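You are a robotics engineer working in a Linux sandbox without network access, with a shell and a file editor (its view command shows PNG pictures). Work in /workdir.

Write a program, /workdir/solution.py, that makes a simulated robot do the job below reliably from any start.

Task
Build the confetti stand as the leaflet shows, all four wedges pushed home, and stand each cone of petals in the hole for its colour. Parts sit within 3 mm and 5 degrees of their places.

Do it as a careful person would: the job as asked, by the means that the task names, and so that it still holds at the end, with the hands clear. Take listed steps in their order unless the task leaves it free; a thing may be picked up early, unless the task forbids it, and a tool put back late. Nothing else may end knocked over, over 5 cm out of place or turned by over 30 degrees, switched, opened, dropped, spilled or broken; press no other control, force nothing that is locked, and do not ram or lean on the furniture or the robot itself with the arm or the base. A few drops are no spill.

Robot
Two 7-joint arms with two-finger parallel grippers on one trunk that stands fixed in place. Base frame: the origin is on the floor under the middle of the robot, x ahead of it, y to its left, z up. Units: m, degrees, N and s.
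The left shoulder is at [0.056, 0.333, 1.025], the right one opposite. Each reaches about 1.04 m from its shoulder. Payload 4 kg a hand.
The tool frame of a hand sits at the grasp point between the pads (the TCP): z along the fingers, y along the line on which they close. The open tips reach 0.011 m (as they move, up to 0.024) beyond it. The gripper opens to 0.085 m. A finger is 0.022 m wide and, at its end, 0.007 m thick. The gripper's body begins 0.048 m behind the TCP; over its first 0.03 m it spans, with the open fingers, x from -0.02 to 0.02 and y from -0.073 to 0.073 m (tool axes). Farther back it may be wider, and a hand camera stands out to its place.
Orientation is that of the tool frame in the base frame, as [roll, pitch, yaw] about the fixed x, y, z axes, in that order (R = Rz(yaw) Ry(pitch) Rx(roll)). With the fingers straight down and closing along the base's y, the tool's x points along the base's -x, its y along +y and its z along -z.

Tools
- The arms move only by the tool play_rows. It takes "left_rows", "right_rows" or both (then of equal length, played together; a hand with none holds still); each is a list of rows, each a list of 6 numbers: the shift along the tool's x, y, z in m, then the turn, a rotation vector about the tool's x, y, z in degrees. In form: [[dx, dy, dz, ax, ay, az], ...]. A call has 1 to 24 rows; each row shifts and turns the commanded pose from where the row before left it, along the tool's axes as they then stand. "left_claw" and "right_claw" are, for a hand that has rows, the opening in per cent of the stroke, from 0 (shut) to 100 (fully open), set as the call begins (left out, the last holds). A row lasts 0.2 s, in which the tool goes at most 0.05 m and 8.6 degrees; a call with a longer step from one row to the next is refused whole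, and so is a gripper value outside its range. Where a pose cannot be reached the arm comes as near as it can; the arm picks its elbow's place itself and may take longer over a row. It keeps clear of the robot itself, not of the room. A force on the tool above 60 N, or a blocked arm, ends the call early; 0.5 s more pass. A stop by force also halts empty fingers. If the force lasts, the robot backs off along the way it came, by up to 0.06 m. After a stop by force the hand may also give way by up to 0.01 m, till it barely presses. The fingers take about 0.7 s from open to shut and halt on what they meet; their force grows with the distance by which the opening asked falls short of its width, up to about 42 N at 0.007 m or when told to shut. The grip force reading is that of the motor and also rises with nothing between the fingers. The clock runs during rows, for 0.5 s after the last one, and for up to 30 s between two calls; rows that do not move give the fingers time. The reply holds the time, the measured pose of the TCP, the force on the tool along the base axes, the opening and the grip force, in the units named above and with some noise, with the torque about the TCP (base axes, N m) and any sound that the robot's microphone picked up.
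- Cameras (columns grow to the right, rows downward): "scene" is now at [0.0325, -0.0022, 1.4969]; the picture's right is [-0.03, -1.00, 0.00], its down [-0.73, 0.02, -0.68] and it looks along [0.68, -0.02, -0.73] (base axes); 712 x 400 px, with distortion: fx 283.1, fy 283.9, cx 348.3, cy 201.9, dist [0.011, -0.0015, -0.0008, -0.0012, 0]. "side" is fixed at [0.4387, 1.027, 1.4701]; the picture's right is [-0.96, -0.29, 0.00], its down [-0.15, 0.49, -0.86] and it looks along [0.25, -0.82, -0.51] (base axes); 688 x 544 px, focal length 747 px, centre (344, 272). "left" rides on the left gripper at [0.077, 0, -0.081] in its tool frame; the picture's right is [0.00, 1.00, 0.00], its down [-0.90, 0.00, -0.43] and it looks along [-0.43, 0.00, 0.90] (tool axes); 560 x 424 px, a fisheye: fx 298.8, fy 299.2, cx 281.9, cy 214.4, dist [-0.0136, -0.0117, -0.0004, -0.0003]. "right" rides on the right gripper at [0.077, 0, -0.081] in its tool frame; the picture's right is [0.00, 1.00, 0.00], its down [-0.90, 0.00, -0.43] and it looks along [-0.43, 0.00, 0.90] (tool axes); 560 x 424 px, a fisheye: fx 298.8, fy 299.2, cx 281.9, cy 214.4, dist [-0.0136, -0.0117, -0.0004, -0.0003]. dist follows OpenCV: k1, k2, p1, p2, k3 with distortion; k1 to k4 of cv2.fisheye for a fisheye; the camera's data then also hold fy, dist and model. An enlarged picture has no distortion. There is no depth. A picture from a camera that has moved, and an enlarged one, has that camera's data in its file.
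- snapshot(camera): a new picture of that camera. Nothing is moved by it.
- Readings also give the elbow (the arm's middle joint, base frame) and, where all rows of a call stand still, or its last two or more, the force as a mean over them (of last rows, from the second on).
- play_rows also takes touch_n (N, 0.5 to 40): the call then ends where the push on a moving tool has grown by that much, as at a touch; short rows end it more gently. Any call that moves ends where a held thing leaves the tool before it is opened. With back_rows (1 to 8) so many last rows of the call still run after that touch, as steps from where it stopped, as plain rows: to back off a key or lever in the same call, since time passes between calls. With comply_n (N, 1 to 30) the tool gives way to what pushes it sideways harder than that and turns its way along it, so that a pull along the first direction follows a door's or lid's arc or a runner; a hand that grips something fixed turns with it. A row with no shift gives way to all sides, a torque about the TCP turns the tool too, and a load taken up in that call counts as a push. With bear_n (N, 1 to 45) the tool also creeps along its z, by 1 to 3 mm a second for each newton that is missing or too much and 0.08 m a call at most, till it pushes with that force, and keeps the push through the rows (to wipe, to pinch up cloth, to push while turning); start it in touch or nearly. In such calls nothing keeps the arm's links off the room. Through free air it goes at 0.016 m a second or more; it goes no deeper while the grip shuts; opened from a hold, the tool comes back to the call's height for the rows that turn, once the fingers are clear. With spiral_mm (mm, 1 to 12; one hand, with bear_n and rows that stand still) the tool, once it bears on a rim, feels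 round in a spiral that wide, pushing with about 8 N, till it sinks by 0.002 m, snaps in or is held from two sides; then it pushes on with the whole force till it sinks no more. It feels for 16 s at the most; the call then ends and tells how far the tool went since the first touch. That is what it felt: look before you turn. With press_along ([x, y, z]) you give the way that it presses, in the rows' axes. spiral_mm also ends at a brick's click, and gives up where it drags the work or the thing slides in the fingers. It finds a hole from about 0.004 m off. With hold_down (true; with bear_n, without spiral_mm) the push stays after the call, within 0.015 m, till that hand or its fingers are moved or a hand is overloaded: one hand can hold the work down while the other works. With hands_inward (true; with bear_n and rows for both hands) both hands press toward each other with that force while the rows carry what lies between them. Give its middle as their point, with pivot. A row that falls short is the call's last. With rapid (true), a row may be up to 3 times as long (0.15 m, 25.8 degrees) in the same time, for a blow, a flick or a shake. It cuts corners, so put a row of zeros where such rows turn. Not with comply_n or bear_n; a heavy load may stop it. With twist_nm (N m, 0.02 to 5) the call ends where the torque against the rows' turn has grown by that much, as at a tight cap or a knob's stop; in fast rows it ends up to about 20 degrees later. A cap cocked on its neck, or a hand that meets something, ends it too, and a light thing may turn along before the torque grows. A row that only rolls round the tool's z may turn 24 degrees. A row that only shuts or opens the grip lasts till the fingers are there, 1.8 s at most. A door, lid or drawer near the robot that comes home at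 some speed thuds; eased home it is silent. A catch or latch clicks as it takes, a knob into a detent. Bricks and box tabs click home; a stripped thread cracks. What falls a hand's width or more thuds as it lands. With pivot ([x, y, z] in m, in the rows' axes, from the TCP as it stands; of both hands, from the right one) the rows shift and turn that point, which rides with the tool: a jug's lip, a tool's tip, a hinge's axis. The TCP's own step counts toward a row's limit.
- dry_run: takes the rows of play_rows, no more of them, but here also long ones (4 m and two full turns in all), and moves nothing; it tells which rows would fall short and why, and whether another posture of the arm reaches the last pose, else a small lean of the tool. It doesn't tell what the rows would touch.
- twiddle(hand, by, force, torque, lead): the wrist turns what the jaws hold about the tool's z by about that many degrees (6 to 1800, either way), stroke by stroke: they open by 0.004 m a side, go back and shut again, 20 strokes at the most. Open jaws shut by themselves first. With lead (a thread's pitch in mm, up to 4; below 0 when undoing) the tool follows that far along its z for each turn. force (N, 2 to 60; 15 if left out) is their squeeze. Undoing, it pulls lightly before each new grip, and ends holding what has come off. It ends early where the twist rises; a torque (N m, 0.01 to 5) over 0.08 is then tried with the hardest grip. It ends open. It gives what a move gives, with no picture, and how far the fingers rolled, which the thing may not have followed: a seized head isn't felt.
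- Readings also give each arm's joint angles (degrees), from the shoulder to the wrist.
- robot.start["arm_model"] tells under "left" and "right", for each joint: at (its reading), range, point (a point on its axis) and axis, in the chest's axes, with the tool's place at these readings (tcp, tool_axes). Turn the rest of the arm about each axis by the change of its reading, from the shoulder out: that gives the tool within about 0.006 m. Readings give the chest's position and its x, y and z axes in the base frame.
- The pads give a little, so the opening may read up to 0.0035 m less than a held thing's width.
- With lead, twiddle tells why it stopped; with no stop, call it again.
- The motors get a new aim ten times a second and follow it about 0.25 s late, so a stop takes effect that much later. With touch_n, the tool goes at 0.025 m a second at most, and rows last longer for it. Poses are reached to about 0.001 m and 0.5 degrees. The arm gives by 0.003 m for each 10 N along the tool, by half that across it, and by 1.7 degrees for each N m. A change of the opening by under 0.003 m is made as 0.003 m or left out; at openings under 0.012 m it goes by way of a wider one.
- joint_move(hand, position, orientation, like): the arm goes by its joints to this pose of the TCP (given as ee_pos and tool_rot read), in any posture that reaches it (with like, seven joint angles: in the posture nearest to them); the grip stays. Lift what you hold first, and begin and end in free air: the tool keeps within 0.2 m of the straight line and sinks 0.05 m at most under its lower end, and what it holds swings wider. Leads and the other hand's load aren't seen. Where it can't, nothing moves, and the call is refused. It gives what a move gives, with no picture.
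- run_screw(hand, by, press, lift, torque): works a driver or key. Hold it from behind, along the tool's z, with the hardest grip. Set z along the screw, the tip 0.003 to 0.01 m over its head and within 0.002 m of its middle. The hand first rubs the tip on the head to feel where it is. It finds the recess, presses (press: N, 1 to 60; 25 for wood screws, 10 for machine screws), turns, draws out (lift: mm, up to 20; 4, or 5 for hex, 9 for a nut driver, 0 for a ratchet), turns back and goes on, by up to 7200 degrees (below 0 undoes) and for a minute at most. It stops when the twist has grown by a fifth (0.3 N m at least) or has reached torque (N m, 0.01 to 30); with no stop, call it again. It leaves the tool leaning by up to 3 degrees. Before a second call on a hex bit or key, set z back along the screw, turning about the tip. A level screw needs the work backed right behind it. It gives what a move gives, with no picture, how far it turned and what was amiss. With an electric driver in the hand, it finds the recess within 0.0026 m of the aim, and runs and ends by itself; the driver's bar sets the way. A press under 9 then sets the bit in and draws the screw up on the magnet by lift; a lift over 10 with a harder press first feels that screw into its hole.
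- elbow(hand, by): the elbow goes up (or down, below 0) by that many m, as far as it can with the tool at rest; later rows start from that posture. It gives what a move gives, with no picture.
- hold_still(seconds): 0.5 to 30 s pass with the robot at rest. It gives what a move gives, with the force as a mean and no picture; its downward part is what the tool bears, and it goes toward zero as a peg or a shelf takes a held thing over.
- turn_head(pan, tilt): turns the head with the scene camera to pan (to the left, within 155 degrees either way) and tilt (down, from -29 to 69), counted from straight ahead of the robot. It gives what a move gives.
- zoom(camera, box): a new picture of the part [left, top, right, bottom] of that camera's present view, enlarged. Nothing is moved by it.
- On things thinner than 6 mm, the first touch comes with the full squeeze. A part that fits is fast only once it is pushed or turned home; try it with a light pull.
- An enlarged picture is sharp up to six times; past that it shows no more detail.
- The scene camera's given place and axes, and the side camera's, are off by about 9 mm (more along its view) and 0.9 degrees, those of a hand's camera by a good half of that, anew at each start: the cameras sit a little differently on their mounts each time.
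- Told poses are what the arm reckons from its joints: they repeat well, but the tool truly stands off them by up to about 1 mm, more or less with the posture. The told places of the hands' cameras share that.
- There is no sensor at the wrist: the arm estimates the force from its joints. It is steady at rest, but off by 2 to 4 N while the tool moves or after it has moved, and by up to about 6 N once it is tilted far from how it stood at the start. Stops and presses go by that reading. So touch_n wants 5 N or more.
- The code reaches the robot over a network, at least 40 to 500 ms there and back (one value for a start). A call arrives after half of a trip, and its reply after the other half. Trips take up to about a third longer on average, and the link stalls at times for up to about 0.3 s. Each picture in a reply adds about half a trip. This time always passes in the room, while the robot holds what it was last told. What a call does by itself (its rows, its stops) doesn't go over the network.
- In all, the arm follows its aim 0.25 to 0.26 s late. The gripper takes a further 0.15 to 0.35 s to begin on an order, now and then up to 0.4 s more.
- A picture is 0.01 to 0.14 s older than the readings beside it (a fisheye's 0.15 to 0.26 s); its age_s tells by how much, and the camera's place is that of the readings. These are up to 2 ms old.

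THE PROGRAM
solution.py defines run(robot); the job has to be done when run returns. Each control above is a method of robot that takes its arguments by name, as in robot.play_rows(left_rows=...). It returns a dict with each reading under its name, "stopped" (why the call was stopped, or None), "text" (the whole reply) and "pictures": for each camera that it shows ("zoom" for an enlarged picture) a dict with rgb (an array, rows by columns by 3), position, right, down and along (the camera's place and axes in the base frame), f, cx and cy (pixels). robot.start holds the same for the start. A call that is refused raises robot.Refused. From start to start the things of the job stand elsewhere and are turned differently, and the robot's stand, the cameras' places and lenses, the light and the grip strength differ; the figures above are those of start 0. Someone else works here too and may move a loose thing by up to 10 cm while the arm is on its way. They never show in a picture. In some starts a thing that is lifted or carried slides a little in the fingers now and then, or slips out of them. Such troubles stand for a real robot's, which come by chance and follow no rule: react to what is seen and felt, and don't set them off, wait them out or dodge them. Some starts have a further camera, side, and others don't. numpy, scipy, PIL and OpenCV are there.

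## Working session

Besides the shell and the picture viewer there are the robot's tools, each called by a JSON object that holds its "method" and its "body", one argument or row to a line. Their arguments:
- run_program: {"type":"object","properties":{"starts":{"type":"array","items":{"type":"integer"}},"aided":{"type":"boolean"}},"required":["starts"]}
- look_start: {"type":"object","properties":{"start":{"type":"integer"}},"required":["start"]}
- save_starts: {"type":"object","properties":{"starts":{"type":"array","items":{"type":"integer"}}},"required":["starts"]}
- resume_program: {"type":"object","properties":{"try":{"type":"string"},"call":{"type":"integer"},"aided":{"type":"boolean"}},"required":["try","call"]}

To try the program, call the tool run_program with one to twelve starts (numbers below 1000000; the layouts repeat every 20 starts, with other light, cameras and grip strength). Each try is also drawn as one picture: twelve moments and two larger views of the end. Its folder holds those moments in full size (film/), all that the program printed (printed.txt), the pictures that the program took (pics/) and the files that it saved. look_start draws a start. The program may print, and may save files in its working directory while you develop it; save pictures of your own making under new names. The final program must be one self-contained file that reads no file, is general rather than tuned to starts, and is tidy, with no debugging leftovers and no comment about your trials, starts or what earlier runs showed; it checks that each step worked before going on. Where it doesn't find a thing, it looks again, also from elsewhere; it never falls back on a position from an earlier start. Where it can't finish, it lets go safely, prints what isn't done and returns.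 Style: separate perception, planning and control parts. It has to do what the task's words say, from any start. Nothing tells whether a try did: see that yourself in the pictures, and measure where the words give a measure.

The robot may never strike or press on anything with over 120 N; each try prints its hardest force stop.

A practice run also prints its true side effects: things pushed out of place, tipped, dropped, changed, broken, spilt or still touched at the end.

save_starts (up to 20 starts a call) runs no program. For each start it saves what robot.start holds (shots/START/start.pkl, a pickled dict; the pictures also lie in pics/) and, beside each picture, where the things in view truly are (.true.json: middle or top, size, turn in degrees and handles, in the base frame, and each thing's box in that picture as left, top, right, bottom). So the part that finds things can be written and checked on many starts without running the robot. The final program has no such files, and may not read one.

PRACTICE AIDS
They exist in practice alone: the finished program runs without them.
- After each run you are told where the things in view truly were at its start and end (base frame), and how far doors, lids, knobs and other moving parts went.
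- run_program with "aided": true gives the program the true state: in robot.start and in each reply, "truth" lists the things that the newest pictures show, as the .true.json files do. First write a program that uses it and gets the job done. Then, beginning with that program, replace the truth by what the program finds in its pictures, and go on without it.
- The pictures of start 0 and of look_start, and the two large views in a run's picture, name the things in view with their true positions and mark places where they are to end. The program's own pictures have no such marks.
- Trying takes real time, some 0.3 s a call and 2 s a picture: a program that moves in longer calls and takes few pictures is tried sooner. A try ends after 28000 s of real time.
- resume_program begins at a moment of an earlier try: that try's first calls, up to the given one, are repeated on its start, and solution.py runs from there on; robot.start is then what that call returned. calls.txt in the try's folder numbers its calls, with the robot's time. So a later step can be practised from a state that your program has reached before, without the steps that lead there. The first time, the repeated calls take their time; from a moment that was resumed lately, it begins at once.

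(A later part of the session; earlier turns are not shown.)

```bash
cd /workdir; python3 -c "
import json,glob,pickle,numpy as np
rows=[]
for s in range(20):
    st=pickle.load(open(f'shots/{s}/start.pkl','rb'))
    seen={}
    for f in glob.glob(f'shots/{s}/pics/*.true.json'):
        for t in json.load(open(f))['things']:
            seen[(t['name'],tuple(t['centre']))]=t
    g=lambda n:[t for k,t in sorted(seen.items()) if k[0]==n]
    f=lambda t:'(%.3f,%.3f,%d)'%(t['centre'][0],t['centre'][1],t['yaw'])
    print(s,'B',f(g('stand base')[0]),'S',*map(f,g('stand side')),'R',f(g('front rail')[0]),'Sh',f(g('cone shelf')[0]),len(g('confetti cone')),'W',*map(f,g('locking wedge')), {t['name'] for t in seen.values()}-{'stand base','stand side','front rail','cone shelf','confetti cone','locking wedge','sign board'})
for s in range(20):
    st=pickle.load(open(f'shots/{s}/start.pkl','rb'))
    P=st['pictures']
    print(s,st['left_ee_pos'],st['left_joint angles'],st['right_ee_pos'],st['right_joint angles'],list(P),P['scene']['f'],P['left']['f'],P['right']['f'],P['left']['cx'],P['left']['dist'],P['left']['rgb'].shape)
"
```

```text
0 B (0.778,-0.018,-90) S (0.735,-0.309,-94) (0.740,-0.250,-94) R (0.702,-0.416,-9) Sh (0.532,-0.019,-94) 5 W (0.520,-0.298,-76) (0.536,-0.241,102) (0.564,-0.299,-114) (0.580,-0.251,92) set()
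1 B (0.793,-0.015,-85) S (0.770,-0.248,-87) (0.774,-0.308,-87) R (0.712,-0.418,-2) Sh (0.540,-0.034,-92) 5 W (0.544,-0.258,108) (0.596,-0.363,-86) (0.634,-0.351,-104) (0.639,-0.295,91) set()
2 B (0.781,-0.011,-88) S (0.769,-0.250,-85) (0.775,-0.310,-85) R (0.672,-0.404,-8) Sh (0.542,-0.048,-89) 5 W (0.512,-0.256,105) (0.549,-0.334,-109) (0.589,-0.271,-120) (0.643,-0.303,86) set()
3 B (0.783,-0.019,-87) S (0.721,-0.242,-84) (0.727,-0.302,-84) R (0.703,-0.404,-12) Sh (0.528,0.000,-88) 5 W (0.515,-0.245,88) (0.527,-0.300,-96) (0.563,-0.311,-92) (0.574,-0.253,82) set()
4 B (0.801,-0.021,-86) S (0.765,-0.309,-89) (0.765,-0.249,-89) R (0.731,-0.411,2) Sh (0.545,-0.019,-87) 5 W (0.520,-0.246,84) (0.521,-0.342,-78) (0.582,-0.232,80) (0.614,-0.314,-84) set()
5 B (0.806,-0.002,-90) S (0.737,-0.300,-93) (0.740,-0.240,-93) R (0.726,-0.417,7) Sh (0.519,-0.022,-90) 5 W (0.535,-0.336,-110) (0.556,-0.237,111) (0.588,-0.332,-73) (0.611,-0.247,85) set()
6 B (0.780,0.007,-92) S (0.731,-0.237,-86) (0.735,-0.297,-86) R (0.766,-0.399,0) Sh (0.528,0.019,-89) 5 W (0.541,-0.235,70) (0.550,-0.302,-116) (0.593,-0.215,75) (0.597,-0.314,-71) set()
7 B (0.788,-0.016,-94) S (0.772,-0.303,-100) (0.782,-0.244,-100) R (0.742,-0.412,-1) Sh (0.533,-0.012,-91) 5 W (0.535,-0.219,72) (0.558,-0.292,-121) (0.613,-0.253,-65) (0.643,-0.308,85) set()
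8 B (0.796,-0.018,-93) S (0.739,-0.245,-90) (0.740,-0.305,-90) R (0.755,-0.412,6) Sh (0.544,-0.008,-91) 5 W (0.547,-0.217,93) (0.548,-0.280,-103) (0.560,-0.348,-121) (0.618,-0.221,64) set()
9 B (0.808,-0.006,-91) S (0.811,-0.227,-83) (0.818,-0.286,-83) R (0.757,-0.389,0) Sh (0.552,0.007,-88) 5 W (0.530,-0.202,117) (0.605,-0.195,-99) (0.649,-0.214,52) (0.659,-0.309,-109) set()
10 B (0.788,-0.028,-88) S (0.725,-0.254,-86) (0.729,-0.314,-86) R (0.747,-0.402,-10) Sh (0.532,0.024,-86) 5 W (0.521,-0.244,107) (0.540,-0.329,-83) (0.565,-0.225,-62) (0.649,-0.188,74) set()
11 B (0.795,-0.004,-90) S (0.816,-0.229,-85) (0.821,-0.289,-85) R (0.680,-0.406,-18) Sh (0.555,-0.012,-92) 5 W (0.513,-0.232,-98) (0.552,-0.237,78) (0.670,-0.300,78) (0.683,-0.234,-85) set()
12 B (0.791,-0.012,-94) S (0.859,-0.237,-82) (0.868,-0.296,-82) R (0.779,-0.367,-2) Sh (0.538,-0.031,-94) 5 W (0.527,-0.253,93) (0.612,-0.257,84) (0.658,-0.314,-90) (0.688,-0.242,-108) set()
13 B (0.796,-0.002,-86) S (0.726,-0.283,-92) (0.729,-0.223,-92) R (0.717,-0.388,10) Sh (0.536,0.016,-93) 5 W (0.511,-0.335,-82) (0.527,-0.237,66) (0.573,-0.243,104) (0.600,-0.311,-84) set()
14 B (0.784,-0.013,-92) S (0.804,-0.299,-92) (0.805,-0.239,-92) R (0.757,-0.384,1) Sh (0.536,-0.023,-85) 5 W (0.505,-0.282,91) (0.575,-0.248,-113) (0.638,-0.237,107) (0.663,-0.320,-100) set()
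15 B (0.784,-0.025,-94) S (0.780,-0.250,-90) (0.781,-0.310,-90) R (0.722,-0.401,9) Sh (0.525,-0.036,-91) 5 W (0.550,-0.295,-111) (0.559,-0.240,110) (0.597,-0.254,91) (0.636,-0.270,-99) set()
16 B (0.796,-0.031,-90) S (0.732,-0.249,-86) (0.737,-0.309,-86) R (0.763,-0.414,0) Sh (0.543,0.016,-86) 5 W (0.554,-0.330,-70) (0.559,-0.253,111) (0.605,-0.312,-95) (0.606,-0.213,97) set()
17 B (0.776,-0.009,-91) S (0.721,-0.293,-100) (0.732,-0.234,-100) R (0.664,-0.403,3) Sh (0.524,0.003,-91) 5 W (0.512,-0.248,103) (0.558,-0.280,-123) (0.602,-0.326,-90) (0.603,-0.205,90) set()
18 B (0.805,-0.015,-92) S (0.783,-0.239,-84) (0.789,-0.299,-84) R (0.727,-0.366,1) Sh (0.539,-0.026,-84) 5 W (0.529,-0.322,-93) (0.539,-0.244,126) (0.597,-0.300,-87) (0.653,-0.228,104) set()
19 B (0.791,-0.026,-84) S (0.743,-0.302,-90) (0.743,-0.242,-90) R (0.779,-0.423,-18) Sh (0.539,-0.031,-89) 5 W (0.540,-0.318,-101) (0.547,-0.250,62) (0.590,-0.327,-78) (0.609,-0.235,100) set()
0 [0.3662, 0.6898, 1.0078] [-54.2, 24.4, -6.6, 82.6, 2.9, 73.2, -132.7] [0.4269, -0.1712, 1.0762] [-10.2, 17.4, -45.6, 85.8, 12.4, 82.0, 144.2] ['scene', 'right', 'left', 'side'] 283.1 298.8 298.8 281.9 [-0.0136 -0.0117 -0.0004 -0.0003] (424, 560, 3)
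1 [0.53, 0.3345, 1.015] [-38.2, 40.8, -71.6, 80.9, 38.5, 85.2, 148.1] [0.5185, -0.1632, 1.0062] [-3.6, 31.6, -39.8, 78.8, 20.1, 76.7, 143.4] ['scene', 'right', 'left', 'side'] 303.1 298.8 298.8 281.9 [-0.0136 -0.0117 -0.0004 -0.0003] (424, 560, 3)
2 [0.4812, 0.2527, 1.0433] [-8.9, 19.1, -26.8, 86.1, 8.7, 76.8, 161.4] [0.4465, -0.1092, 1.0714] [12.6, 20.6, -25.3, 78.6, 8.8, 82.8, 142.4] ['scene', 'right', 'left', 'side'] 275.5 298.8 298.8 281.9 [-0.0136 -0.0117 -0.0004 -0.0003] (424, 560, 3)
3 [0.4712, 0.2708, 1.0723] [-28.2, 21.9, -53.2, 83.6, 17.5, 83.2, 155.0] [0.5256, -0.1361, 0.9957] [-0.2, 34.4, -40.0, 76.4, 21.8, 76.8, 140.3] ['scene', 'right', 'left', 'side'] 244.3 298.8 298.8 281.9 [-0.0136 -0.0117 -0.0004 -0.0003] (424, 560, 3)
4 [0.4936, 0.2293, 1.0469] [-17.9, 26.0, -48.3, 81.9, 19.4, 80.7, 149.3] [0.5161, -0.1704, 1.0269] [-7.4, 31.6, -45.8, 76.9, 22.4, 80.6, 142.3] ['scene', 'right', 'left', 'side'] 285.6 298.8 298.8 281.9 [-0.0136 -0.0117 -0.0004 -0.0003] (424, 560, 3)
5 [0.4773, 0.2589, 1.0554] [-8.5, 17.9, -24.9, 85.2, 7.7, 78.7, 163.1] [0.4463, -0.1098, 1.0509] [7.8, 22.1, -32.3, 81.7, 11.8, 79.5, 139.7] ['scene', 'right', 'left', 'side'] 326.6 298.8 298.8 281.9 [-0.0136 -0.0117 -0.0004 -0.0003] (424, 560, 3)
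6 [0.4657, 0.2809, 1.0643] [-37.0, 26.6, -67.8, 85.8, 24.7, 84.0, 149.0] [0.5165, -0.1656, 1.0363] [-6.7, 31.7, -46.2, 75.1, 22.5, 82.4, 142.0] ['scene', 'right', 'left', 'side'] 240.0 298.8 298.8 281.9 [-0.0136 -0.0117 -0.0004 -0.0003] (424, 560, 3)
7 [0.4755, 0.2632, 1.078] [-28.6, 24.1, -57.7, 81.5, 20.3, 85.4, 151.7] [0.5127, -0.1816, 1.0201] [-9.5, 31.1, -46.5, 79.3, 22.5, 79.0, 142.9] ['scene', 'right', 'left', 'side'] 259.8 298.8 298.8 281.9 [-0.0136 -0.0117 -0.0004 -0.0003] (424, 560, 3)
8 [0.4578, 0.2932, 1.0379] [-42.5, 30.3, -74.9, 91.2, 29.5, 81.3, 145.0] [0.5004, -0.2119, 1.0486] [-18.1, 29.8, -55.1, 79.3, 24.3, 83.2, 143.8] ['scene', 'right', 'left', 'side'] 242.0 298.8 298.8 281.9 [-0.0136 -0.0117 -0.0004 -0.0003] (424, 560, 3)
9 [0.4686, 0.2746, 1.0261] [-32.5, 25.9, -59.7, 90.6, 22.9, 76.8, 150.0] [0.511, -0.1872, 1.0141] [-11.5, 31.7, -48.8, 80.7, 23.8, 78.3, 142.0] ['scene', 'right', 'left', 'side'] 305.8 298.8 298.8 281.9 [-0.0136 -0.0117 -0.0004 -0.0003] (424, 560, 3)
10 [0.451, 0.3034, 1.0821] [-46.1, 39.5, -94.7, 85.8, 39.6, 96.1, 135.1] [0.4485, -0.1008, 1.0914] [15.1, 20.8, -23.4, 74.2, 8.1, 86.5, 142.4] ['scene', 'right', 'left', 'side'] 249.3 298.8 298.8 281.9 [-0.0136 -0.0117 -0.0004 -0.0003] (424, 560, 3)
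11 [0.4674, 0.2763, 1.05] [-35.3, 26.5, -65.1, 87.5, 24.2, 81.4, 149.0] [0.5241, -0.1411, 1.0046] [-0.9, 33.5, -40.3, 76.1, 21.3, 77.8, 141.1] ['scene', 'right', 'left', 'side'] 264.3 298.8 298.8 281.9 [-0.0136 -0.0117 -0.0004 -0.0003] (424, 560, 3)
12 [0.4488, 0.3061, 1.0771] [-45.3, 25.7, -74.1, 87.1, 24.9, 85.9, 150.9] [0.5146, -0.1751, 1.0434] [-8.4, 30.9, -47.0, 75.2, 22.3, 83.1, 142.9] ['scene', 'right', 'left', 'side'] 273.2 298.8 298.8 281.9 [-0.0136 -0.0117 -0.0004 -0.0003] (424, 560, 3)
13 [0.5138, 0.2997, 1.0249] [-34.3, 35.6, -66.9, 82.9, 32.7, 82.7, 147.4] [0.5217, -0.1514, 1.0041] [-2.6, 32.9, -40.8, 77.5, 21.2, 77.2, 141.8] ['scene', 'right', 'left', 'side'] 285.2 298.8 298.8 281.9 [-0.0136 -0.0117 -0.0004 -0.0003] (424, 560, 3)
14 [0.5211, 0.3183, 1.0362] [-34.8, 34.6, -64.0, 79.9, 30.8, 84.1, 152.0] [0.4498, -0.0995, 1.0579] [12.9, 22.0, -26.4, 79.3, 9.8, 80.8, 140.7] ['scene', 'right', 'left', 'side'] 256.1 298.8 298.8 281.9 [-0.0136 -0.0117 -0.0004 -0.0003] (424, 560, 3)
15 [0.4665, 0.2785, 1.0527] [-37.0, 27.8, -68.6, 87.3, 25.9, 82.5, 147.4] [0.5064, -0.199, 1.0026] [-15.8, 32.7, -53.5, 83.9, 26.6, 76.6, 140.5] ['scene', 'right', 'left', 'side'] 337.0 298.8 298.8 281.9 [-0.0136 -0.0117 -0.0004 -0.0003] (424, 560, 3)
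16 [0.4776, 0.2588, 1.0086] [-9.0, 19.9, -25.5, 91.5, 8.9, 70.7, 161.9] [0.5141, -0.1753, 1.042] [-8.4, 30.9, -47.0, 75.4, 22.2, 82.9, 142.9] ['scene', 'right', 'left', 'side'] 276.3 298.8 298.8 281.9 [-0.0136 -0.0117 -0.0004 -0.0003] (424, 560, 3)
17 [0.5036, 0.3569, 0.9945] [40.3, 34.3, 72.3, 91.7, -33.2, 78.7, -144.1] [0.5137, -0.1786, 0.9955] [-10.2, 33.2, -48.2, 82.0, 24.9, 75.8, 140.5] ['scene', 'right', 'left', 'side'] 334.0 298.8 298.8 281.9 [-0.0136 -0.0117 -0.0004 -0.0003] (424, 560, 3)
18 [0.452, 0.3017, 1.0827] [-43.5, 24.8, -71.7, 85.6, 23.5, 86.3, 152.0] [0.5094, -0.1888, 1.0146] [-12.7, 32.0, -50.6, 81.1, 24.7, 78.4, 141.5] ['scene', 'right', 'left', 'side'] 261.2 298.8 298.8 281.9 [-0.0136 -0.0117 -0.0004 -0.0003] (424, 560, 3)
19 [0.4777, 0.2583, 1.0152] [-8.8, 19.5, -25.3, 90.7, 8.6, 71.7, 162.2] [0.5202, -0.1557, 0.9901] [-0.2, 31.7, -35.0, 80.0, 18.4, 74.0, 144.3] ['scene', 'right', 'left', 'side'] 245.3 298.8 298.8 281.9 [-0.0136 -0.0117 -0.0004 -0.0003] (424, 560, 3)
```

```bash
cd /workdir/dev; cat > kin.py <<'EOF'
import numpy as np, cv2
from scipy.spatial.transform import Rotation as Rot
def pose(R=None,p=(0,0,0)):
    T=np.eye(4)
    if R is not None: T[:3,:3]=R
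    T[:3,3]=p; return T
def rv(v): return Rot.from_rotvec(v).as_matrix()
def rx(d): return rv([np.radians(d),0,0])
def ry(d): return rv([0,np.radians(d),0])
def rz(d): return rv([0,0,np.radians(d)])
def inv(T): return pose(T[:3,:3].T,-T[:3,:3].T@T[:3,3])
def tool_rot(yaw,tilt,roll=0):
    "fingers point down, leaning by tilt toward the heading yaw; camera on top at roll 0"
    return rz(yaw)@ry(-tilt)@np.diag([1.,-1,-1])@rz(roll)
class Kin:
    def __init__(s,start,hand):
        m=start['arm_model'][hand]; C=np.array(start['chest axes']).T; c=np.array(start['chest position'])
        s.at=np.radians(m['at']); s.lim=np.radians(m['range'])
        s.pt=np.array(m['point'])@C.T+c; s.ax=np.array(m['axis'])@C.T; s.ax/=np.linalg.norm(s.ax,axis=1)[:,None]
        s.T0=pose(Rot.from_matrix(C@np.array(m['tool_axes']).T).as_matrix(),C@m['tcp']+c)
    def fk(s,q):
        T=np.eye(4); P=[];A=[]
        for i in range(7):
            P.append(T[:3,:3]@s.pt[i]+T[:3,3]); A.append(T[:3,:3]@s.ax[i])
            R=cv2.Rodrigues(s.ax[i]*(q[i]-s.at[i]))[0]; T=T@pose(R,s.pt[i]-R@s.pt[i])
        return T@s.T0,np.array(P),np.array(A)
    def ik(s,T,q,rest=None,it=80):
        q=np.array(q,float)
        for k in range(it):
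            F,P,A=s.fk(q)
            e=np.r_[T[:3,3]-F[:3,3],0.3*Rot.from_matrix(T[:3,:3]@F[:3,:3].T).as_rotvec()]
            J=np.vstack([np.cross(A,F[:3,3]-P).T,0.3*A.T])
            Ji=J.T@np.linalg.inv(J@J.T+1e-4*np.eye(6))
            d=Ji@e
            if rest is not None and k<it-15: d+=(np.eye(7)-Ji@J)@(0.2*(rest-q))
            d*=min(1,0.3/np.abs(d).max())
            q=np.clip(q+d,s.lim[:,0],s.lim[:,1])
        return q,np.linalg.norm(e)
EOF
cat > reach.py <<'EOF'
from kin import *
import pickle
st=pickle.load(open('../shots/0/start.pkl','rb'))
K={h:Kin(st,h) for h in('left','right')}
rest=np.radians([0,40,0,70,0,40,0])
for h in K:
    T,P,A=K[h].fk(rest); print(h,T.round(3),P.round(3))
def t(n,h,p,yaw,tilt,roll=0):
    q,e=K[h].ik(pose(tool_rot(yaw,tilt,roll),p),rest,rest)
    F,P,A=K[h].fk(q)
    print(f'{n:22s}',h,p,yaw,tilt,'err %.3f'%e,np.degrees(q).round(),'elbow',P[3].round(2),'wrist',P[5].round(2))
for tl in (30,45,60):
    t('side pick','right',[0.87,-0.24,0.87],8,tl)
    t('side pick','right',[0.72,-0.3,0.87],-10,tl)
    t('side R','right',[0.81,-0.14,0.87],0,tl)
    t('side L','right',[0.81,0.14,0.87],-5,tl)
    t('side L','right',[0.81,0.14,0.93],5,tl)
for tl in (0,20,30,45):
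    t('rail pick','right',[0.78,-0.41,0.775],0,tl)
    t('rail place','right',[0.73,0.0,0.79],90,tl)
    t('rail place','right',[0.73,0.0,0.79],96,tl)
    t('rail place','right',[0.73,0.0,0.79],84,tl)
    t('shelf pick','right',[0.53,0.0,0.76],90,tl)
    t('shelf pick','right',[0.63,0.0,0.76],90,tl)
    t('shelf low','right',[0.77,0.0,0.85],90,tl)
    t('shelf high','right',[0.83,0.0,0.90],90,tl)
EOF
python3 reach.py
```

```text
left [[ 0.866 -0.     0.5    0.78 ]
 [-0.    -1.    -0.     0.328]
 [ 0.5    0.    -0.866  0.972]
 [ 0.     0.     0.     1.   ]] [[0.06  0.33  0.896]
 [0.06  0.335 1.025]
 [0.195 0.342 1.186]
 [0.33  0.335 1.347]
 [0.526 0.329 1.276]
 [0.626 0.329 1.24 ]
 [0.709 0.328 1.095]]
right [[ 0.866 -0.     0.5    0.78 ]
 [-0.    -1.    -0.    -0.329]
 [ 0.5    0.    -0.866  0.972]
 [ 0.     0.     0.     1.   ]] [[ 0.059 -0.33   0.896]
 [ 0.059 -0.335  1.025]
 [ 0.195 -0.342  1.186]
 [ 0.33  -0.335  1.347]
 [ 0.526 -0.329  1.276]
 [ 0.625 -0.329  1.24 ]
 [ 0.709 -0.329  1.095]]
side pick              right [0.87, -0.24, 0.87] 8 30 err 0.000 [ 5. 60. -2. 49.  0. 41.  2.] elbow [ 0.42 -0.3   1.24] wrist [ 0.72 -0.26  1.14]
side pick              right [0.72, -0.3, 0.87] -10 30 err 0.000 [ 14.  41.  13.  91.  -1.  20. -16.] elbow [ 0.33 -0.27  1.34] wrist [ 0.57 -0.27  1.14]
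side R                 right [0.81, -0.14, 0.87] 0 30 err 0.000 [ 22.  54.   9.  61.   2.  36. -20.] elbow [ 0.38 -0.21  1.27] wrist [ 0.66 -0.14  1.14]
side L                 right [0.81, 0.14, 0.87] -5 30 err 0.280 [ 36.  89.  22.   2.  -1.  95. -45.] elbow [ 0.4  -0.09  1.03] wrist [0.66 0.1  1.02]
side L                 right [0.81, 0.14, 0.93] 5 30 err 0.257 [ 35.  85.  18.   2.  -2.  94. -33.] elbow [ 0.41 -0.1   1.06] wrist [0.66 0.09 1.08]
side pick              right [0.87, -0.24, 0.87] 8 45 err 0.000 [ 4. 54. -3. 71.  1. 10.  2.] elbow [ 0.4  -0.31  1.27] wrist [ 0.65 -0.27  1.09]
side pick              right [0.72, -0.3, 0.87] -10 45 err 0.000 [ 22.  41.  20. 106. -14.  -8.  -7.] elbow [ 0.32 -0.23  1.34] wrist [ 0.5  -0.26  1.09]
side R                 right [0.81, -0.14, 0.87] 0 45 err 0.000 [ 32.  52.  23.  80.  -7.   8. -17.] elbow [ 0.34 -0.16  1.28] wrist [ 0.59 -0.14  1.09]
side L                 right [0.81, 0.14, 0.87] -5 45 err 0.000 [ 46.  77.  23.  19.  14.  55. -56.] elbow [ 0.35 -0.04  1.12] wrist [0.59 0.16 1.09]
side L                 right [0.81, 0.14, 0.93] 5 45 err 0.000 [ 45.  67.  20.  32.  11.  46. -43.] elbow [ 0.34 -0.06  1.19] wrist [0.59 0.12 1.15]
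side pick              right [0.87, -0.24, 0.87] 8 60 err 0.000 [  3.  55.  -3.  85.   3. -20.   1.] elbow [ 0.4  -0.31  1.26] wrist [ 0.6  -0.28  1.02]
side pick              right [0.72, -0.3, 0.87] -10 60 err 0.000 [ 20.  46.  13. 116. -21. -39.  -2.] elbow [ 0.34 -0.23  1.32] wrist [ 0.46 -0.25  1.02]
side R                 right [0.81, -0.14, 0.87] 0 60 err 0.000 [ 34.  54.  21.  92. -26. -21.  -1.] elbow [ 0.35 -0.14  1.27] wrist [ 0.54 -0.14  1.02]
side L                 right [0.81, 0.14, 0.87] -5 60 err 0.000 [ 59.  77.  47.  42.  11.  34. -72.] elbow [0.28 0.02 1.11] wrist [0.54 0.16 1.02]
side L                 right [0.81, 0.14, 0.93] 5 60 err 0.000 [ 60.  68.  48.  54.  -1.  20. -51.] elbow [0.26 0.   1.18] wrist [0.54 0.12 1.08]
rail pick              right [0.78, -0.41, 0.775] 0 0 err 0.000 [-6. 78.  1. 17. -1. 85.  7.] elbow [ 0.47 -0.38  1.11] wrist [ 0.78 -0.41  1.08]
rail place             right [0.73, 0.0, 0.79] 90 0 err 0.166 [ 26.  90.   5.   2.  -5. 106.  63.] elbow [ 0.44 -0.15  1.02] wrist [ 0.72 -0.01  1.01]
rail place             right [0.73, 0.0, 0.79] 96 0 err 0.166 [ 26.  90.   5.   2.  -5. 106.  69.] elbow [ 0.44 -0.15  1.02] wrist [ 0.72 -0.01  1.01]
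rail place             right [0.73, 0.0, 0.79] 84 0 err 0.166 [ 26.  90.   5.   2.  -6. 106.  57.] elbow [ 0.44 -0.15  1.02] wrist [ 0.72 -0.01  1.01]
shelf pick             right [0.53, 0.0, 0.76] 90 0 err 0.000 [ 25.  55. -18.  77.  19.  51.  41.] elbow [ 0.37 -0.19  1.27] wrist [ 0.53 -0.    1.07]
shelf pick             right [0.63, 0.0, 0.76] 90 0 err 0.000 [ 25.  65. -14.  52.  14.  64.  53.] elbow [ 0.41 -0.18  1.2 ] wrist [ 0.63 -0.    1.07]
shelf low              right [0.77, 0.0, 0.85] 90 0 err 0.344 [ 23.  96.   9.   2. -10. 117.  59.] elbow [ 0.45 -0.17  0.98] wrist [ 0.73 -0.05  0.93]
shelf high             right [0.83, 0.0, 0.9] 90 0 err 0.467 [ 20. 101.  10.   2. -12. 117.  56.] elbow [ 0.45 -0.19  0.95] wrist [ 0.74 -0.08  0.87]
rail pick              right [0.78, -0.41, 0.775] 0 20 err 0.000 [-9. 59. -3. 65. -0. 36.  8.] elbow [ 0.41 -0.39  1.24] wrist [ 0.67 -0.41  1.07]
rail place             right [0.73, 0.0, 0.79] 90 20 err 0.000 [ 14.  74. -20.  30.   0.  70.  71.] elbow [ 0.45 -0.24  1.15] wrist [ 0.73 -0.11  1.08]
rail place             right [0.73, 0.0, 0.79] 96 20 err 0.000 [ 15.  76. -18.  23.  -2.  76.  78.] elbow [ 0.46 -0.23  1.13] wrist [ 0.74 -0.11  1.08]
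rail place             right [0.73, 0.0, 0.79] 84 20 err 0.000 [ 13.  71. -21.  36.   2.  65.  65.] elbow [ 0.45 -0.24  1.16] wrist [ 0.72 -0.11  1.08]
shelf pick             right [0.53, 0.0, 0.76] 90 20 err 0.000 [  6.  56. -34.  90.  19.  32.  50.] elbow [ 0.41 -0.3   1.26] wrist [ 0.53 -0.11  1.05]
shelf pick             right [0.63, 0.0, 0.76] 90 20 err 0.000 [  8.  64. -31.  67.  12.  46.  62.] elbow [ 0.43 -0.29  1.22] wrist [ 0.63 -0.11  1.05]
shelf low              right [0.77, 0.0, 0.85] 90 20 err 0.206 [ 18.  89.  -6.   2. -14. 106.  67.] elbow [ 0.46 -0.2   1.04] wrist [ 0.76 -0.1   1.03]
shelf high             right [0.83, 0.0, 0.9] 90 20 err 0.452 [ 19.  99.  -6.   2. -16. 117.  57.] elbow [ 0.45 -0.2   0.96] wrist [ 0.74 -0.09  0.9 ]
rail pick              right [0.78, -0.41, 0.775] 0 30 err 0.000 [-12.  56.  -6.  79.   2.  16.   8.] elbow [ 0.4  -0.4   1.26] wrist [ 0.63 -0.41  1.04]
rail place             right [0.73, 0.0, 0.79] 90 30 err 0.000 [  7.  73. -29.  38.  -1.  63.  77.] elbow [ 0.46 -0.29  1.15] wrist [ 0.73 -0.15  1.06]
rail place             right [0.73, 0.0, 0.79] 96 30 err 0.000 [  9.  76. -27.  30.  -4.  71.  83.] elbow [ 0.46 -0.27  1.13] wrist [ 0.75 -0.15  1.06]
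rail place             right [0.73, 0.0, 0.79] 84 30 err 0.000 [  6.  71. -30.  45.   1.  56.  70.] elbow [ 0.46 -0.3   1.16] wrist [ 0.71 -0.15  1.06]
shelf pick             right [0.53, 0.0, 0.76] 90 30 err 0.000 [ -5.  61. -44.  94.  21.  25.  55.] elbow [ 0.42 -0.37  1.23] wrist [ 0.53 -0.15  1.03]
shelf pick             right [0.63, 0.0, 0.76] 90 30 err 0.000 [ -2.  67. -40.  71.  11.  40.  68.] elbow [ 0.44 -0.35  1.19] wrist [ 0.63 -0.15  1.03]
shelf low              right [0.77, 0.0, 0.85] 90 30 err 0.037 [ 14.  84. -15.   2. -14.  90.  74.] elbow [ 0.47 -0.23  1.07] wrist [ 0.77 -0.15  1.1 ]
shelf high             right [0.83, 0.0, 0.9] 90 30 err 0.445 [ 18.  99. -13.   2. -19. 117.  58.] elbow [ 0.46 -0.21  0.96] wrist [ 0.75 -0.1   0.91]
rail pick              right [0.78, -0.41, 0.775] 0 45 err 0.000 [-14.  56.  -8.  93.   9. -14.   3.] elbow [ 0.4  -0.42  1.26] wrist [ 0.56 -0.41  0.99]
rail place             right [0.73, 0.0, 0.79] 90 45 err 0.000 [ -3.  78. -42.  44.  -5.  56.  87.] elbow [ 0.47 -0.36  1.12] wrist [ 0.73 -0.22  1.01]
rail place             right [0.73, 0.0, 0.79] 96 45 err 0.000 [  1.  80. -37.  34.  -9.  67.  92.] elbow [ 0.47 -0.33  1.1 ] wrist [ 0.75 -0.22  1.01]
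rail place             right [0.73, 0.0, 0.79] 84 45 err 0.000 [ -6.  76. -45.  53.  -1.  47.  80.] elbow [ 0.46 -0.38  1.13] wrist [ 0.71 -0.22  1.01]
shelf pick             right [0.53, 0.0, 0.76] 90 45 err 0.000 [-19.  74. -57.  97.  27.  20.  61.] elbow [ 0.44 -0.47  1.15] wrist [ 0.53 -0.22  0.98]
shelf pick             right [0.63, 0.0, 0.76] 90 45 err 0.000 [-14.  77. -54.  75.  13.  35.  77.] elbow [ 0.45 -0.43  1.13] wrist [ 0.63 -0.22  0.98]
shelf low              right [0.77, 0.0, 0.85] 90 45 err 0.000 [  4.  79. -31.  22. -14.  73.  85.] elbow [ 0.47 -0.31  1.11] wrist [ 0.77 -0.22  1.07]
shelf high             right [0.83, 0.0, 0.9] 90 45 err 0.438 [ 16.  99. -23.   2. -25. 117.  60.] elbow [ 0.46 -0.22  0.96] wrist [ 0.76 -0.13  0.9 ]
```

```bash
cd /workdir/dev; cat > explib.py <<'EOF'
import pickle, time
class X:
    """exploration helper"""
    def __init__(s,robot):
        s.r=robot; s.state=dict(robot.start); s.n=0; s.log=[]
        s.cam=dict(robot.start.get('pictures',{}))
    def upd(s,r):
        s.state.update({k:v for k,v in r.items() if k not in('pictures',)}); return r
    def T(s,h): return pose(Rot.from_euler('xyz',s.state[h+'_tool_rot'],degrees=True).as_matrix(),s.state[h+'_ee_pos'])
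    def q(s,h): return s.state[h+'_joint angles']
    def rows(s,A,B,step=0.04,turn=8.0):
        w=Rot.from_matrix(A[:3,:3].T@B[:3,:3]).as_rotvec()
        n=int(max(1,np.ceil(np.linalg.norm(B[:3,3]-A[:3,3])/step),np.ceil(np.degrees(np.linalg.norm(w))/turn)))
        out=[];P=A
        for i in range(1,n+1):
            Q=pose(A[:3,:3]@rv(w*i/n),A[:3,3]+(B[:3,3]-A[:3,3])*i/n); D=inv(P)@Q; P=Q
            out.append([*map(float,D[:3,3]),*map(float,np.degrees(Rot.from_matrix(D[:3,:3]).as_rotvec()))])
        return out
    def play(s,h,rows,claw=None,verbose=True,**kw):
        for i in range(0,len(rows),24):
            a={h+'_rows':rows[i:i+24]}
            if claw is not None: a[h+'_claw']=float(claw)
            r=s.upd(s.r.play_rows(**a,**kw))
            extra=[l for l in r['text'].split('\n') if not l.startswith(('left_','right_','chest','head','time','left joints','right joints'))]
            if verbose: print(f"t={r['time']}",h,r[h+'_ee_pos'],r[h+'_tool_rot'],'q',s.q(h),'F',r[h+'_ft_force'],'gap',r[h+'_finger_gap'],r[h+'_gripper_force'],r['stopped'],extra)
            if r['stopped']: break
        return r
    def move(s,h,B,step=0.04,turn=8.0,still=0,**kw):
        return s.play(h,s.rows(s.T(h),B,step,turn)+[[0.]*6]*still,**kw)
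    def shift(s,h,d,**kw):
        B=s.T(h); B[:3,3]+=d; return s.move(h,B,**kw)
    def roll(s,h,deg):
        n=int(np.ceil(abs(deg)/20)); return s.play(h,[[0,0,0,0,0,deg/n]]*n)
    def grip(s,h,mm): return s.play(h,[[0.]*6],claw=mm/85*100)
    def camera_up(s,h):
        j7=s.q(h)[6]
        sign=-1 if h=='left' else 1
        s.roll(h,sign*j7)
    def keep(s,name,p,r=None):
        d=dict(p); d['state']={k:v for k,v in s.state.items() if k not in('pictures','text','arm_model')}; 
        if r is not None: d['truth']=r.get('truth')
        cv2.imwrite(f'x_{name}.png',p['rgb'][:,:,::-1]); pickle.dump(d,open(f'x_{name}.pkl','wb'))
    def snap(s,cam,name):
        r=s.r.snapshot(camera=cam); p=r['pictures'][cam]; s.cam[cam]=p; s.keep(name,p,r); return p
    def campose(s,cam):
        if cam in('left','right'):
            M=pose(np.array([[0,1,0],[-0.9027,0,-0.4303],[-0.4303,0,0.9027]]).T,[0.0767,0,-0.0812]); return s.T(cam)@M
        p=s.cam[cam]; return pose(np.array([p['right'],p['down'],p['along']]).T,p['position'])
    def zoom(s,cam,name,point,half):
        C=s.campose(cam); c=(inv(C)@np.r_[point,1])[:3]; p=s.cam[cam]; H,W=p['rgb'].shape[:2]
        d=np.linalg.norm(c)
        if cam in('left','right'):
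            rr=np.hypot(c[0],c[1]); th=np.arctan2(rr,c[2]); uv=p['f']*th*c[:2]/rr; hh=p['f']*half/d
        else: uv=p['f']*c[:2]/c[2]; hh=p['f']*half/c[2]
        u,v=uv+[p['cx'],p['cy']]
        box=[max(0,u-hh),max(0,v-hh),min(W,u+hh),min(H,v+hh)]
        try: r=s.r.zoom(camera=cam,box=[float(b) for b in box])
        except s.r.Refused as e: print('zoom refused',name,box,e); return
        p=r['pictures']['zoom']; p['camera']=cam; s.keep(name,p,r); return p
    def aim(s,point,dist,yaw,down):
        "tool pose whose camera looks at point from dist, heading yaw, looking down by 'down' degrees (90 = straight down)"
        R=tool_rot(yaw,90-down+25.5)
        along=R@np.array([-0.4303,0,0.9027]); c=np.array(point)-dist*along
        return pose(R,c-R@np.array([0.0767,0,-0.0812]))
def truth(robot,name): return [t for t in robot.start['truth'] if t['name']==name]
EOF
cat > mk.sh <<'EOF'
#!/bin/bash
cd /workdir/dev; cat kin.py explib.py $1 > ../solution.py
EOF
chmod +x mk.sh
cat > e1.py <<'EOF'
def run(robot):
    x=X(robot)
    for h in('left','right'):
        B=x.T(h); B[2,3]=1.08; x.move(h,B)
        x.camera_up(h)
    x.move('left',pose(tool_rot(0,30),[0.55,0.45,1.1]))
    # calibration views, right hand
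    c=np.array([0.575,-0.02,0.763])
    x.move('right',pose(tool_rot(20,0),[0.56,-0.02,0.95]),still=2)
    for i,roll in enumerate([-100,100,100]):
        x.roll('right',roll); x.play('right',[[0.]*6]*2)
        x.snap('right',f'rcal{i}_full'); x.zoom('right',f'rcal{i}',c,0.17)
    x.roll('right',-100)
    for i,(yaw,down,d) in enumerate([(0,90,0.3),(0,65,0.3),(50,70,0.3)]):
        x.move('right',x.aim(c,d,yaw,down),still=2)
        x.zoom('right',f'rcal{i+3}',c,0.17)
    # base slots
    for i,y in enumerate([-0.153,0.117]):
        p=np.array([0.778,y,0.762])
        x.move('right',x.aim(p,0.22,10 if i==0 else 30,75 if i==0 else 60),still=2)
        x.snap('right',f'slot{i}_full'); x.zoom('right',f'slot{i}',p,0.05)
    # wedges
    x.move('right',pose(tool_rot(0,30),[0.55,-0.2,1.0]))
    p=np.array([0.58,-0.251,0.747])
    for i,(yaw,down) in enumerate([(0,90),(0,55),(60,60)]):
        x.move('right',x.aim(p,0.17,yaw,down),still=2)
        x.snap('right',f'wedge{i}_full'); x.zoom('right',f'wedge{i}',p,0.025);  x.zoom('right',f'wedgeB{i}',[0.536,-0.241,0.747],0.025)
    x.move('right',pose(tool_rot(0,30),[0.55,-0.4,1.1]))
    # left hand
    x.move('left',pose(tool_rot(-20,0),[0.56,-0.02,0.95]),still=2)
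    for i,roll in enumerate([-100,100,100]):
        x.roll('left',roll); x.play('left',[[0.]*6]*2)
        x.snap('left',f'lcal{i}_full'); x.zoom('left',f'lcal{i}',c,0.17)
    x.roll('left',-100)
    for i,(yaw,down,d) in enumerate([(0,90,0.3),(0,65,0.3),(-50,70,0.3)]):
        x.move('left',x.aim(c,d,yaw,down),still=2)
        x.zoom('left',f'lcal{i+3}',c,0.17)
    p=np.array([0.74,-0.25,0.85])
    x.move('left',x.aim(p,0.28,-75,45),still=2)
    x.snap('left','side_full'); x.zoom('left','side',p,0.12)
    for n,d in dict(front=[-0.07,0,-0.06],low=[-0.04,0,0.0],up=[0.025,0,0.05],post=[0.07,0,0.08]).items():
        x.zoom('left','side_'+n,p+d,0.035)
    x.snap('scene','scene')
EOF
./mk.sh e1.py
```

```text
(no output)
```

{"method": "run_program", "body": {
  "starts": [0],
  "aided": true
}}

```text
start 0: the program ran to its end; ended at 86 s after 73 calls; force stops 0; side effects: none; picture: runs/004_start0/film.png
truly, at the start (base frame, m): stand base middle [0.778, -0.018, 0.751], turned -90.0 degrees; stand side middle [0.74, -0.25, 0.845], turned -94.0 degrees; stand side middle [0.735, -0.309, 0.845], turned -94.0 degrees; front rail middle [0.702, -0.416, 0.761], turned -9.0 degrees; sign board middle [0.694, -0.466, 0.772], turned -9.0 degrees; cone shelf middle [0.532, -0.019, 0.758], turned -94.0 degrees; locking wedge middle [0.536, -0.241, 0.747], turned 102.0 degrees; locking wedge middle [0.52, -0.298, 0.747], turned -76.0 degrees; cone shelf middle [0.618, -0.025, 0.758], turned -94.0 degrees; locking wedge middle [0.58, -0.251, 0.747], turned 92.0 degrees; locking wedge middle [0.564, -0.299, 0.747], turned -114.0 degrees; confetti cone middle [0.63, 0.387, 0.802], turned -77.0 degrees; confetti cone middle [0.717, 0.334, 0.802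], turned -27.0 degrees; confetti cone middle [0.56, 0.37, 0.802], turned 23.0 degrees; confetti cone middle [0.663, 0.247, 0.802], turned 73.0 degrees; confetti cone middle [0.787, 0.35, 0.802], turned 123.0 degrees
truly, at the end (base frame, m): stand base middle [0.778, -0.018, 0.751], turned -90.0 degrees; stand side middle [0.74, -0.25, 0.845], turned -94.0 degrees; stand side middle [0.735, -0.309, 0.845], turned -94.0 degrees; front rail middle [0.702, -0.416, 0.761], turned -9.0 degrees; sign board middle [0.694, -0.466, 0.772], turned -9.0 degrees; cone shelf middle [0.532, -0.019, 0.758], turned -94.0 degrees; locking wedge middle [0.536, -0.241, 0.747], turned 102.0 degrees; locking wedge middle [0.52, -0.298, 0.747], turned -76.0 degrees; cone shelf middle [0.618, -0.025, 0.758], turned -94.0 degrees; locking wedge middle [0.58, -0.251, 0.747], turned 92.0 degrees; locking wedge middle [0.564, -0.299, 0.747], turned -114.0 degrees; confetti cone middle [0.63, 0.387, 0.802], turned -77.0 degrees; confetti cone middle [0.717, 0.334, 0.802], turned -27.0 degrees; confetti cone middle [0.56, 0.37, 0.802], turned 23.0 degrees; confetti cone middle [0.663, 0.247, 0.802], turned 73.0 degrees; confetti cone middle [0.787, 0.35, 0.802], turned 123.0 degrees
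q [-27.3, 105.9, -82.3, 145.1, 158.8, 117.2, -100.1] F [-0.4, 0.9, 0.3] gap 0.0852 0.1 None ['right hand out of reach, approached as far as the arm can: row 5 (row 5: joint 4, 6 at its end (1 is at the shoulder); short by 0.009 m and 7.0 degrees)']
t=51.6 right [0.5239, -0.2507, 0.7851] [-179.8, -53.6, 0.6] q [-28.4, 108.5, -84.7, 145.1, 160.2, 117.3, -95.1] F [-1.2, 0.8, 0.1] gap 0.0852 0.1 None ['right hand out of reach, approached as far as the arm can: row 1 (row 1: joint 4, 6 at its end (1 is at the shoulder); short by 0.007 m and 7.0 degrees)']
t=54.9 right [0.5503, -0.3996, 1.1011] [179.7, -30.0, 0.1] q [-55.9, 61.2, -123.9, 97.4, 79.1, 97.7, -51.4] F [0.5, -0.9, 1.7] gap 0.0852 0.0 None []
t=59.2 left [0.5612, -0.0211, 0.9507] [-179.8, -0.1, -19.9] q [16.0, 55.2, -54.2, 53.2, 42.0, 87.6, -36.7] F [1.0, -0.5, -1.7] gap 0.0852 0.1 None []
t=61.1 left [0.5609, -0.0209, 0.9499] [179.8, 0.2, 80.4] q [42.3, 46.1, 17.6, 55.5, -12.9, 79.8, -108.0] F [2.0, -1.9, -0.3] gap 0.0852 0.1 None []
t=62.1 left [0.5612, -0.0207, 0.9502] [179.8, 0.1, 80.1] q [42.2, 46.1, 17.4, 55.4, -12.7, 79.9, -107.8] F [1.1, -1.7, -0.3] gap 0.0852 0.1 None []
t=65.0 left [0.5608, -0.0205, 0.9504] [180.0, 0.0, -19.7] q [15.7, 55.3, -54.7, 53.4, 42.3, 87.6, -37.0] F [1.1, -0.9, -0.8] gap 0.0852 0.1 None []
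t=66.0 left [0.5609, -0.0209, 0.9504] [180.0, 0.0, -19.7] q [15.7, 55.3, -54.7, 53.3, 42.3, 87.6, -37.0] F [1.1, -0.9, -0.8] gap 0.0852 0.1 None []
t=68.5 left [0.561, -0.0205, 0.95] [-179.9, -0.1, -120.1] q [12.5, 61.4, -72.4, 53.4, 57.0, 94.0, 57.5] F [-0.5, 0.0, -1.0] gap 0.0852 0.0 None []
t=69.5 left [0.5611, -0.0214, 0.9499] [-179.9, -0.1, -119.8] q [12.7, 61.4, -72.3, 53.2, 57.0, 94.0, 57.3] F [1.1, 0.5, -2.0] gap 0.0852 0.1 None []
t=72.0 left [0.5612, -0.0215, 0.9505] [-179.9, -0.2, -19.7] q [34.0, 46.0, -2.5, 54.5, 2.0, 79.4, -16.3] F [0.8, -0.6, -0.6] gap 0.0852 0.1 None []
t=73.8 left [0.5399, -0.0194, 0.9566] [179.9, -25.4, -0.2] q [54.1, 31.0, 14.3, 88.1, 13.9, 43.5, -51.3] F [1.2, -1.3, -1.5] gap 0.0852 0.1 None []
t=76.8 left [0.4621, -0.0203, 0.9238] [-179.9, -50.3, -0.1] q [98.1, 38.1, 48.2, 117.4, 61.8, 18.3, -120.0] F [1.0, -1.8, -1.7] gap 0.0852 0.1 None []
t=82.9 left [0.5117, 0.0565, 0.9337] [-179.7, -45.6, -50.0] q [-21.9, 34.8, -56.9, 124.2, 137.3, 10.1, -103.7] F [0.7, -2.6, 0.0] gap 0.0852 0.1 None []
t=85.4 left [0.7017, -0.1085, 0.9479] [-179.8, -70.5, -75.4] q [-10.2, 71.9, -60.0, 73.0, 151.1, -21.4, -81.0] F [-2.1, -2.7, -2.5] gap 0.0852 0.1 None []
```

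```bash
cd /workdir; cat runs/004*/printed.txt
```

```text
t=1.0 left [0.3657, 0.6901, 1.08] [180.0, 0.0, -180.0] q [-53.3, 22.4, -5.4, 72.2, 2.1, 85.5, -131.9] F [2.5, -1.3, -1.5] gap 0.0852 0.1 None []
t=3.6 left [0.3656, 0.6906, 1.08] [-179.8, -0.1, 48.0] q [-82.3, 33.3, -61.3, 71.0, 29.0, 91.3, -21.7] F [1.0, -2.6, 0.2] gap 0.0852 0.0 None []
t=4.4 right [0.427, -0.1711, 1.0806] [180.0, 0.1, 179.9] q [-10.2, 17.2, -45.6, 85.1, 12.3, 82.7, 144.3] F [0.2, -1.0, 0.1] gap 0.0852 0.0 None []
t=7.0 right [0.4269, -0.1712, 1.0803] [-179.9, -0.1, 35.4] q [70.6, 18.6, 65.9, 87.9, -17.2, 84.4, 31.3] F [0.6, -2.2, 0.1] gap 0.0852 0.0 None []
t=10.0 left [0.5503, 0.4511, 1.1008] [179.7, -29.9, 0.1] q [-77.3, 25.8, -83.2, 94.9, 30.9, 53.1, -10.7] F [0.1, -0.9, -1.1] gap 0.0852 0.2 None []
t=12.1 right [0.5606, -0.0202, 0.9494] [179.7, 0.0, 20.0] q [55.6, 50.0, 56.0, 63.0, -39.3, 84.7, 12.3] F [-0.3, 1.0, -0.1] gap 0.0852 0.0 None []
t=13.9 right [0.5611, -0.0202, 0.9493] [179.9, 0.1, 120.3] q [23.8, 43.7, -17.0, 61.3, 12.1, 76.5, 81.2] F [-0.4, 0.4, -0.7] gap 0.0852 0.0 None []
t=14.9 right [0.5607, -0.0204, 0.9498] [179.9, 0.0, 119.9] q [23.8, 43.6, -16.8, 61.3, 11.8, 76.5, 81.0] F [0.0, -0.4, -0.7] gap 0.0852 0.1 None []
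t=17.2 right [0.5605, -0.0199, 0.9493] [-179.9, 0.1, 19.6] q [55.7, 50.3, 57.0, 63.0, -40.5, 85.2, 12.5] F [0.4, -0.6, 1.2] gap 0.0852 0.0 None []
t=18.2 right [0.5608, -0.0202, 0.9496] [-179.9, 0.0, 19.8] q [55.6, 50.2, 56.8, 63.0, -40.4, 85.2, 12.7] F [0.8, -0.5, 1.5] gap 0.0852 0.2 None []
t=20.7 right [0.5606, -0.02, 0.9491] [-179.8, -0.2, -80.2] q [60.5, 57.3, 75.7, 63.5, -54.6, 92.9, -80.3] F [-0.5, -1.2, -0.8] gap 0.0852 0.1 None []
t=21.7 right [0.5607, -0.02, 0.9493] [-179.8, -0.2, -79.9] q [60.4, 57.3, 75.6, 63.5, -54.6, 92.9, -80.1] F [-0.5, -1.3, -0.8] gap 0.0852 0.1 None []
t=23.8 right [0.5614, -0.0204, 0.9505] [-180.0, -0.1, 20.1] q [33.8, 42.3, 4.7, 61.7, -3.2, 76.1, -9.5] F [0.2, -1.9, -1.5] gap 0.0852 0.1 None []
t=25.9 right [0.5399, -0.0198, 0.9555] [179.9, -25.5, 0.0] q [55.2, 28.3, 20.2, 93.9, 10.1, 39.6, -45.7] F [-0.7, -1.3, 0.0] gap 0.0852 0.0 None []
t=30.9 right [0.4617, -0.02, 0.9249] [179.9, -50.5, -0.1] q [30.9, 36.4, -44.0, 121.6, 95.8, 67.4, -139.3] F [-0.3, 1.0, 1.0] gap 0.0852 0.1 None []
t=33.4 right [0.5118, -0.0954, 0.9334] [180.0, -45.2, 49.9] q [-28.9, 33.4, -56.6, 125.7, 157.0, 5.2, -119.4] F [1.5, 3.0, 1.8] gap 0.0852 0.0 None []
t=35.9 right [0.717, -0.163, 0.8624] [-179.6, -40.6, 9.9] q [16.4, 41.3, 1.1, 99.3, 112.0, 2.9, -116.8] F [0.7, -0.5, 0.5] gap 0.0852 0.0 None []
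t=38.4 right [0.703, 0.0739, 0.8429] [179.8, -55.4, 30.0] q [14.7, 57.5, -31.1, 93.7, 146.0, 30.6, -129.3] F [0.6, 0.6, 0.6] gap 0.0852 0.0 None []
t=41.8 right [0.5497, -0.2003, 0.9996] [-179.8, -30.2, 0.1] q [-11.0, 17.0, -40.1, 108.6, 40.9, 36.6, -53.9] F [-0.1, -0.3, -0.6] gap 0.0852 0.0 None []
t=44.2 right [0.5454, -0.2522, 0.8105] [179.7, -25.2, 0.1] q [7.5, 33.7, -6.7, 121.7, 90.3, 9.2, -100.6] F [-0.5, -1.1, 0.0] gap 0.0852 0.1 None []
t=50.2 right [0.5229, -0.2508, 0.7853] [-179.5, -53.7, -0.6] q [-27.3, 105.9, -82.3, 145.1, 158.8, 117.2, -100.1] F [-0.4, 0.9, 0.3] gap 0.0852 0.1 None ['right hand out of reach, approached as far as the arm can: row 5 (row 5: joint 4, 6 at its end (1 is at the shoulder); short by 0.009 m and 7.0 degrees)']
t=51.6 right [0.5239, -0.2507, 0.7851] [-179.8, -53.6, 0.6] q [-28.4, 108.5, -84.7, 145.1, 160.2, 117.3, -95.1] F [-1.2, 0.8, 0.1] gap 0.0852 0.1 None ['right hand out of reach, approached as far as the arm can: row 1 (row 1: joint 4, 6 at its end (1 is at the shoulder); short by 0.007 m and 7.0 degrees)']
t=54.9 right [0.5503, -0.3996, 1.1011] [179.7, -30.0, 0.1] q [-55.9, 61.2, -123.9, 97.4, 79.1, 97.7, -51.4] F [0.5, -0.9, 1.7] gap 0.0852 0.0 None []
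t=59.2 left [0.5612, -0.0211, 0.9507] [-179.8, -0.1, -19.9] q [16.0, 55.2, -54.2, 53.2, 42.0, 87.6, -36.7] F [1.0, -0.5, -1.7] gap 0.0852 0.1 None []
t=61.1 left [0.5609, -0.0209, 0.9499] [179.8, 0.2, 80.4] q [42.3, 46.1, 17.6, 55.5, -12.9, 79.8, -108.0] F [2.0, -1.9, -0.3] gap 0.0852 0.1 None []
t=62.1 left [0.5612, -0.0207, 0.9502] [179.8, 0.1, 80.1] q [42.2, 46.1, 17.4, 55.4, -12.7, 79.9, -107.8] F [1.1, -1.7, -0.3] gap 0.0852 0.1 None []
t=65.0 left [0.5608, -0.0205, 0.9504] [180.0, 0.0, -19.7] q [15.7, 55.3, -54.7, 53.4, 42.3, 87.6, -37.0] F [1.1, -0.9, -0.8] gap 0.0852 0.1 None []
t=66.0 left [0.5609, -0.0209, 0.9504] [180.0, 0.0, -19.7] q [15.7, 55.3, -54.7, 53.3, 42.3, 87.6, -37.0] F [1.1, -0.9, -0.8] gap 0.0852 0.1 None []
t=68.5 left [0.561, -0.0205, 0.95] [-179.9, -0.1, -120.1] q [12.5, 61.4, -72.4, 53.4, 57.0, 94.0, 57.5] F [-0.5, 0.0, -1.0] gap 0.0852 0.0 None []
t=69.5 left [0.5611, -0.0214, 0.9499] [-179.9, -0.1, -119.8] q [12.7, 61.4, -72.3, 53.2, 57.0, 94.0, 57.3] F [1.1, 0.5, -2.0] gap 0.0852 0.1 None []
t=72.0 left [0.5612, -0.0215, 0.9505] [-179.9, -0.2, -19.7] q [34.0, 46.0, -2.5, 54.5, 2.0, 79.4, -16.3] F [0.8, -0.6, -0.6] gap 0.0852 0.1 None []
t=73.8 left [0.5399, -0.0194, 0.9566] [179.9, -25.4, -0.2] q [54.1, 31.0, 14.3, 88.1, 13.9, 43.5, -51.3] F [1.2, -1.3, -1.5] gap 0.0852 0.1 None []
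t=76.8 left [0.4621, -0.0203, 0.9238] [-179.9, -50.3, -0.1] q [98.1, 38.1, 48.2, 117.4, 61.8, 18.3, -120.0] F [1.0, -1.8, -1.7] gap 0.0852 0.1 None []
t=82.9 left [0.5117, 0.0565, 0.9337] [-179.7, -45.6, -50.0] q [-21.9, 34.8, -56.9, 124.2, 137.3, 10.1, -103.7] F [0.7, -2.6, 0.0] gap 0.0852 0.1 None []
t=85.4 left [0.7017, -0.1085, 0.9479] [-179.8, -70.5, -75.4] q [-10.2, 71.9, -60.0, 73.0, 151.1, -21.4, -81.0] F [-2.1, -2.7, -2.5] gap 0.0852 0.1 None []
```

```bash
cd /workdir/dev; cat > mont.py <<'EOF'
import sys,cv2,numpy as np
def montage(files,cols=3,out='/tmp/m.png',h=560):
    ims=[]
    for f in files:
        i=cv2.imread(f) if isinstance(f,str) else f
        if i is None: print('missing',f); continue
        if i.shape[0]!=h: i=cv2.resize(i,(int(i.shape[1]*h/i.shape[0]),h),interpolation=cv2.INTER_AREA if i.shape[0]>h else cv2.INTER_CUBIC)
        if isinstance(f,str): cv2.putText(i,f.split('/')[-1][:-4],(4,14),0,0.5,(0,255,255),1)
        ims.append(i)
    rows=[np.hstack(ims[k:k+cols]) for k in range(0,len(ims),cols)]
    W=max(r.shape[1] for r in rows)
    cv2.imwrite(out,np.vstack([np.pad(r,((0,0),(0,W-r.shape[1]),(0,0))) for r in rows]))
if __name__=='__main__':
    montage(sys.argv[4:],int(sys.argv[2]),sys.argv[1],int(sys.argv[3]))
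EOF
cd ../runs/004_start0; python3 ../../dev/mont.py /tmp/a.png 3 560 x_rcal[0-5].png; python3 ../../dev/mont.py /tmp/b.png 3 560 x_wedge[0-2].png x_wedgeB?.png x_slot?.png x_slot0_full.png;  python3 ../../dev/mont.py /tmp/c.png 3 560 x_side.png x_side_{front,low,up,post,full}.png
```

```text
(no output)
```

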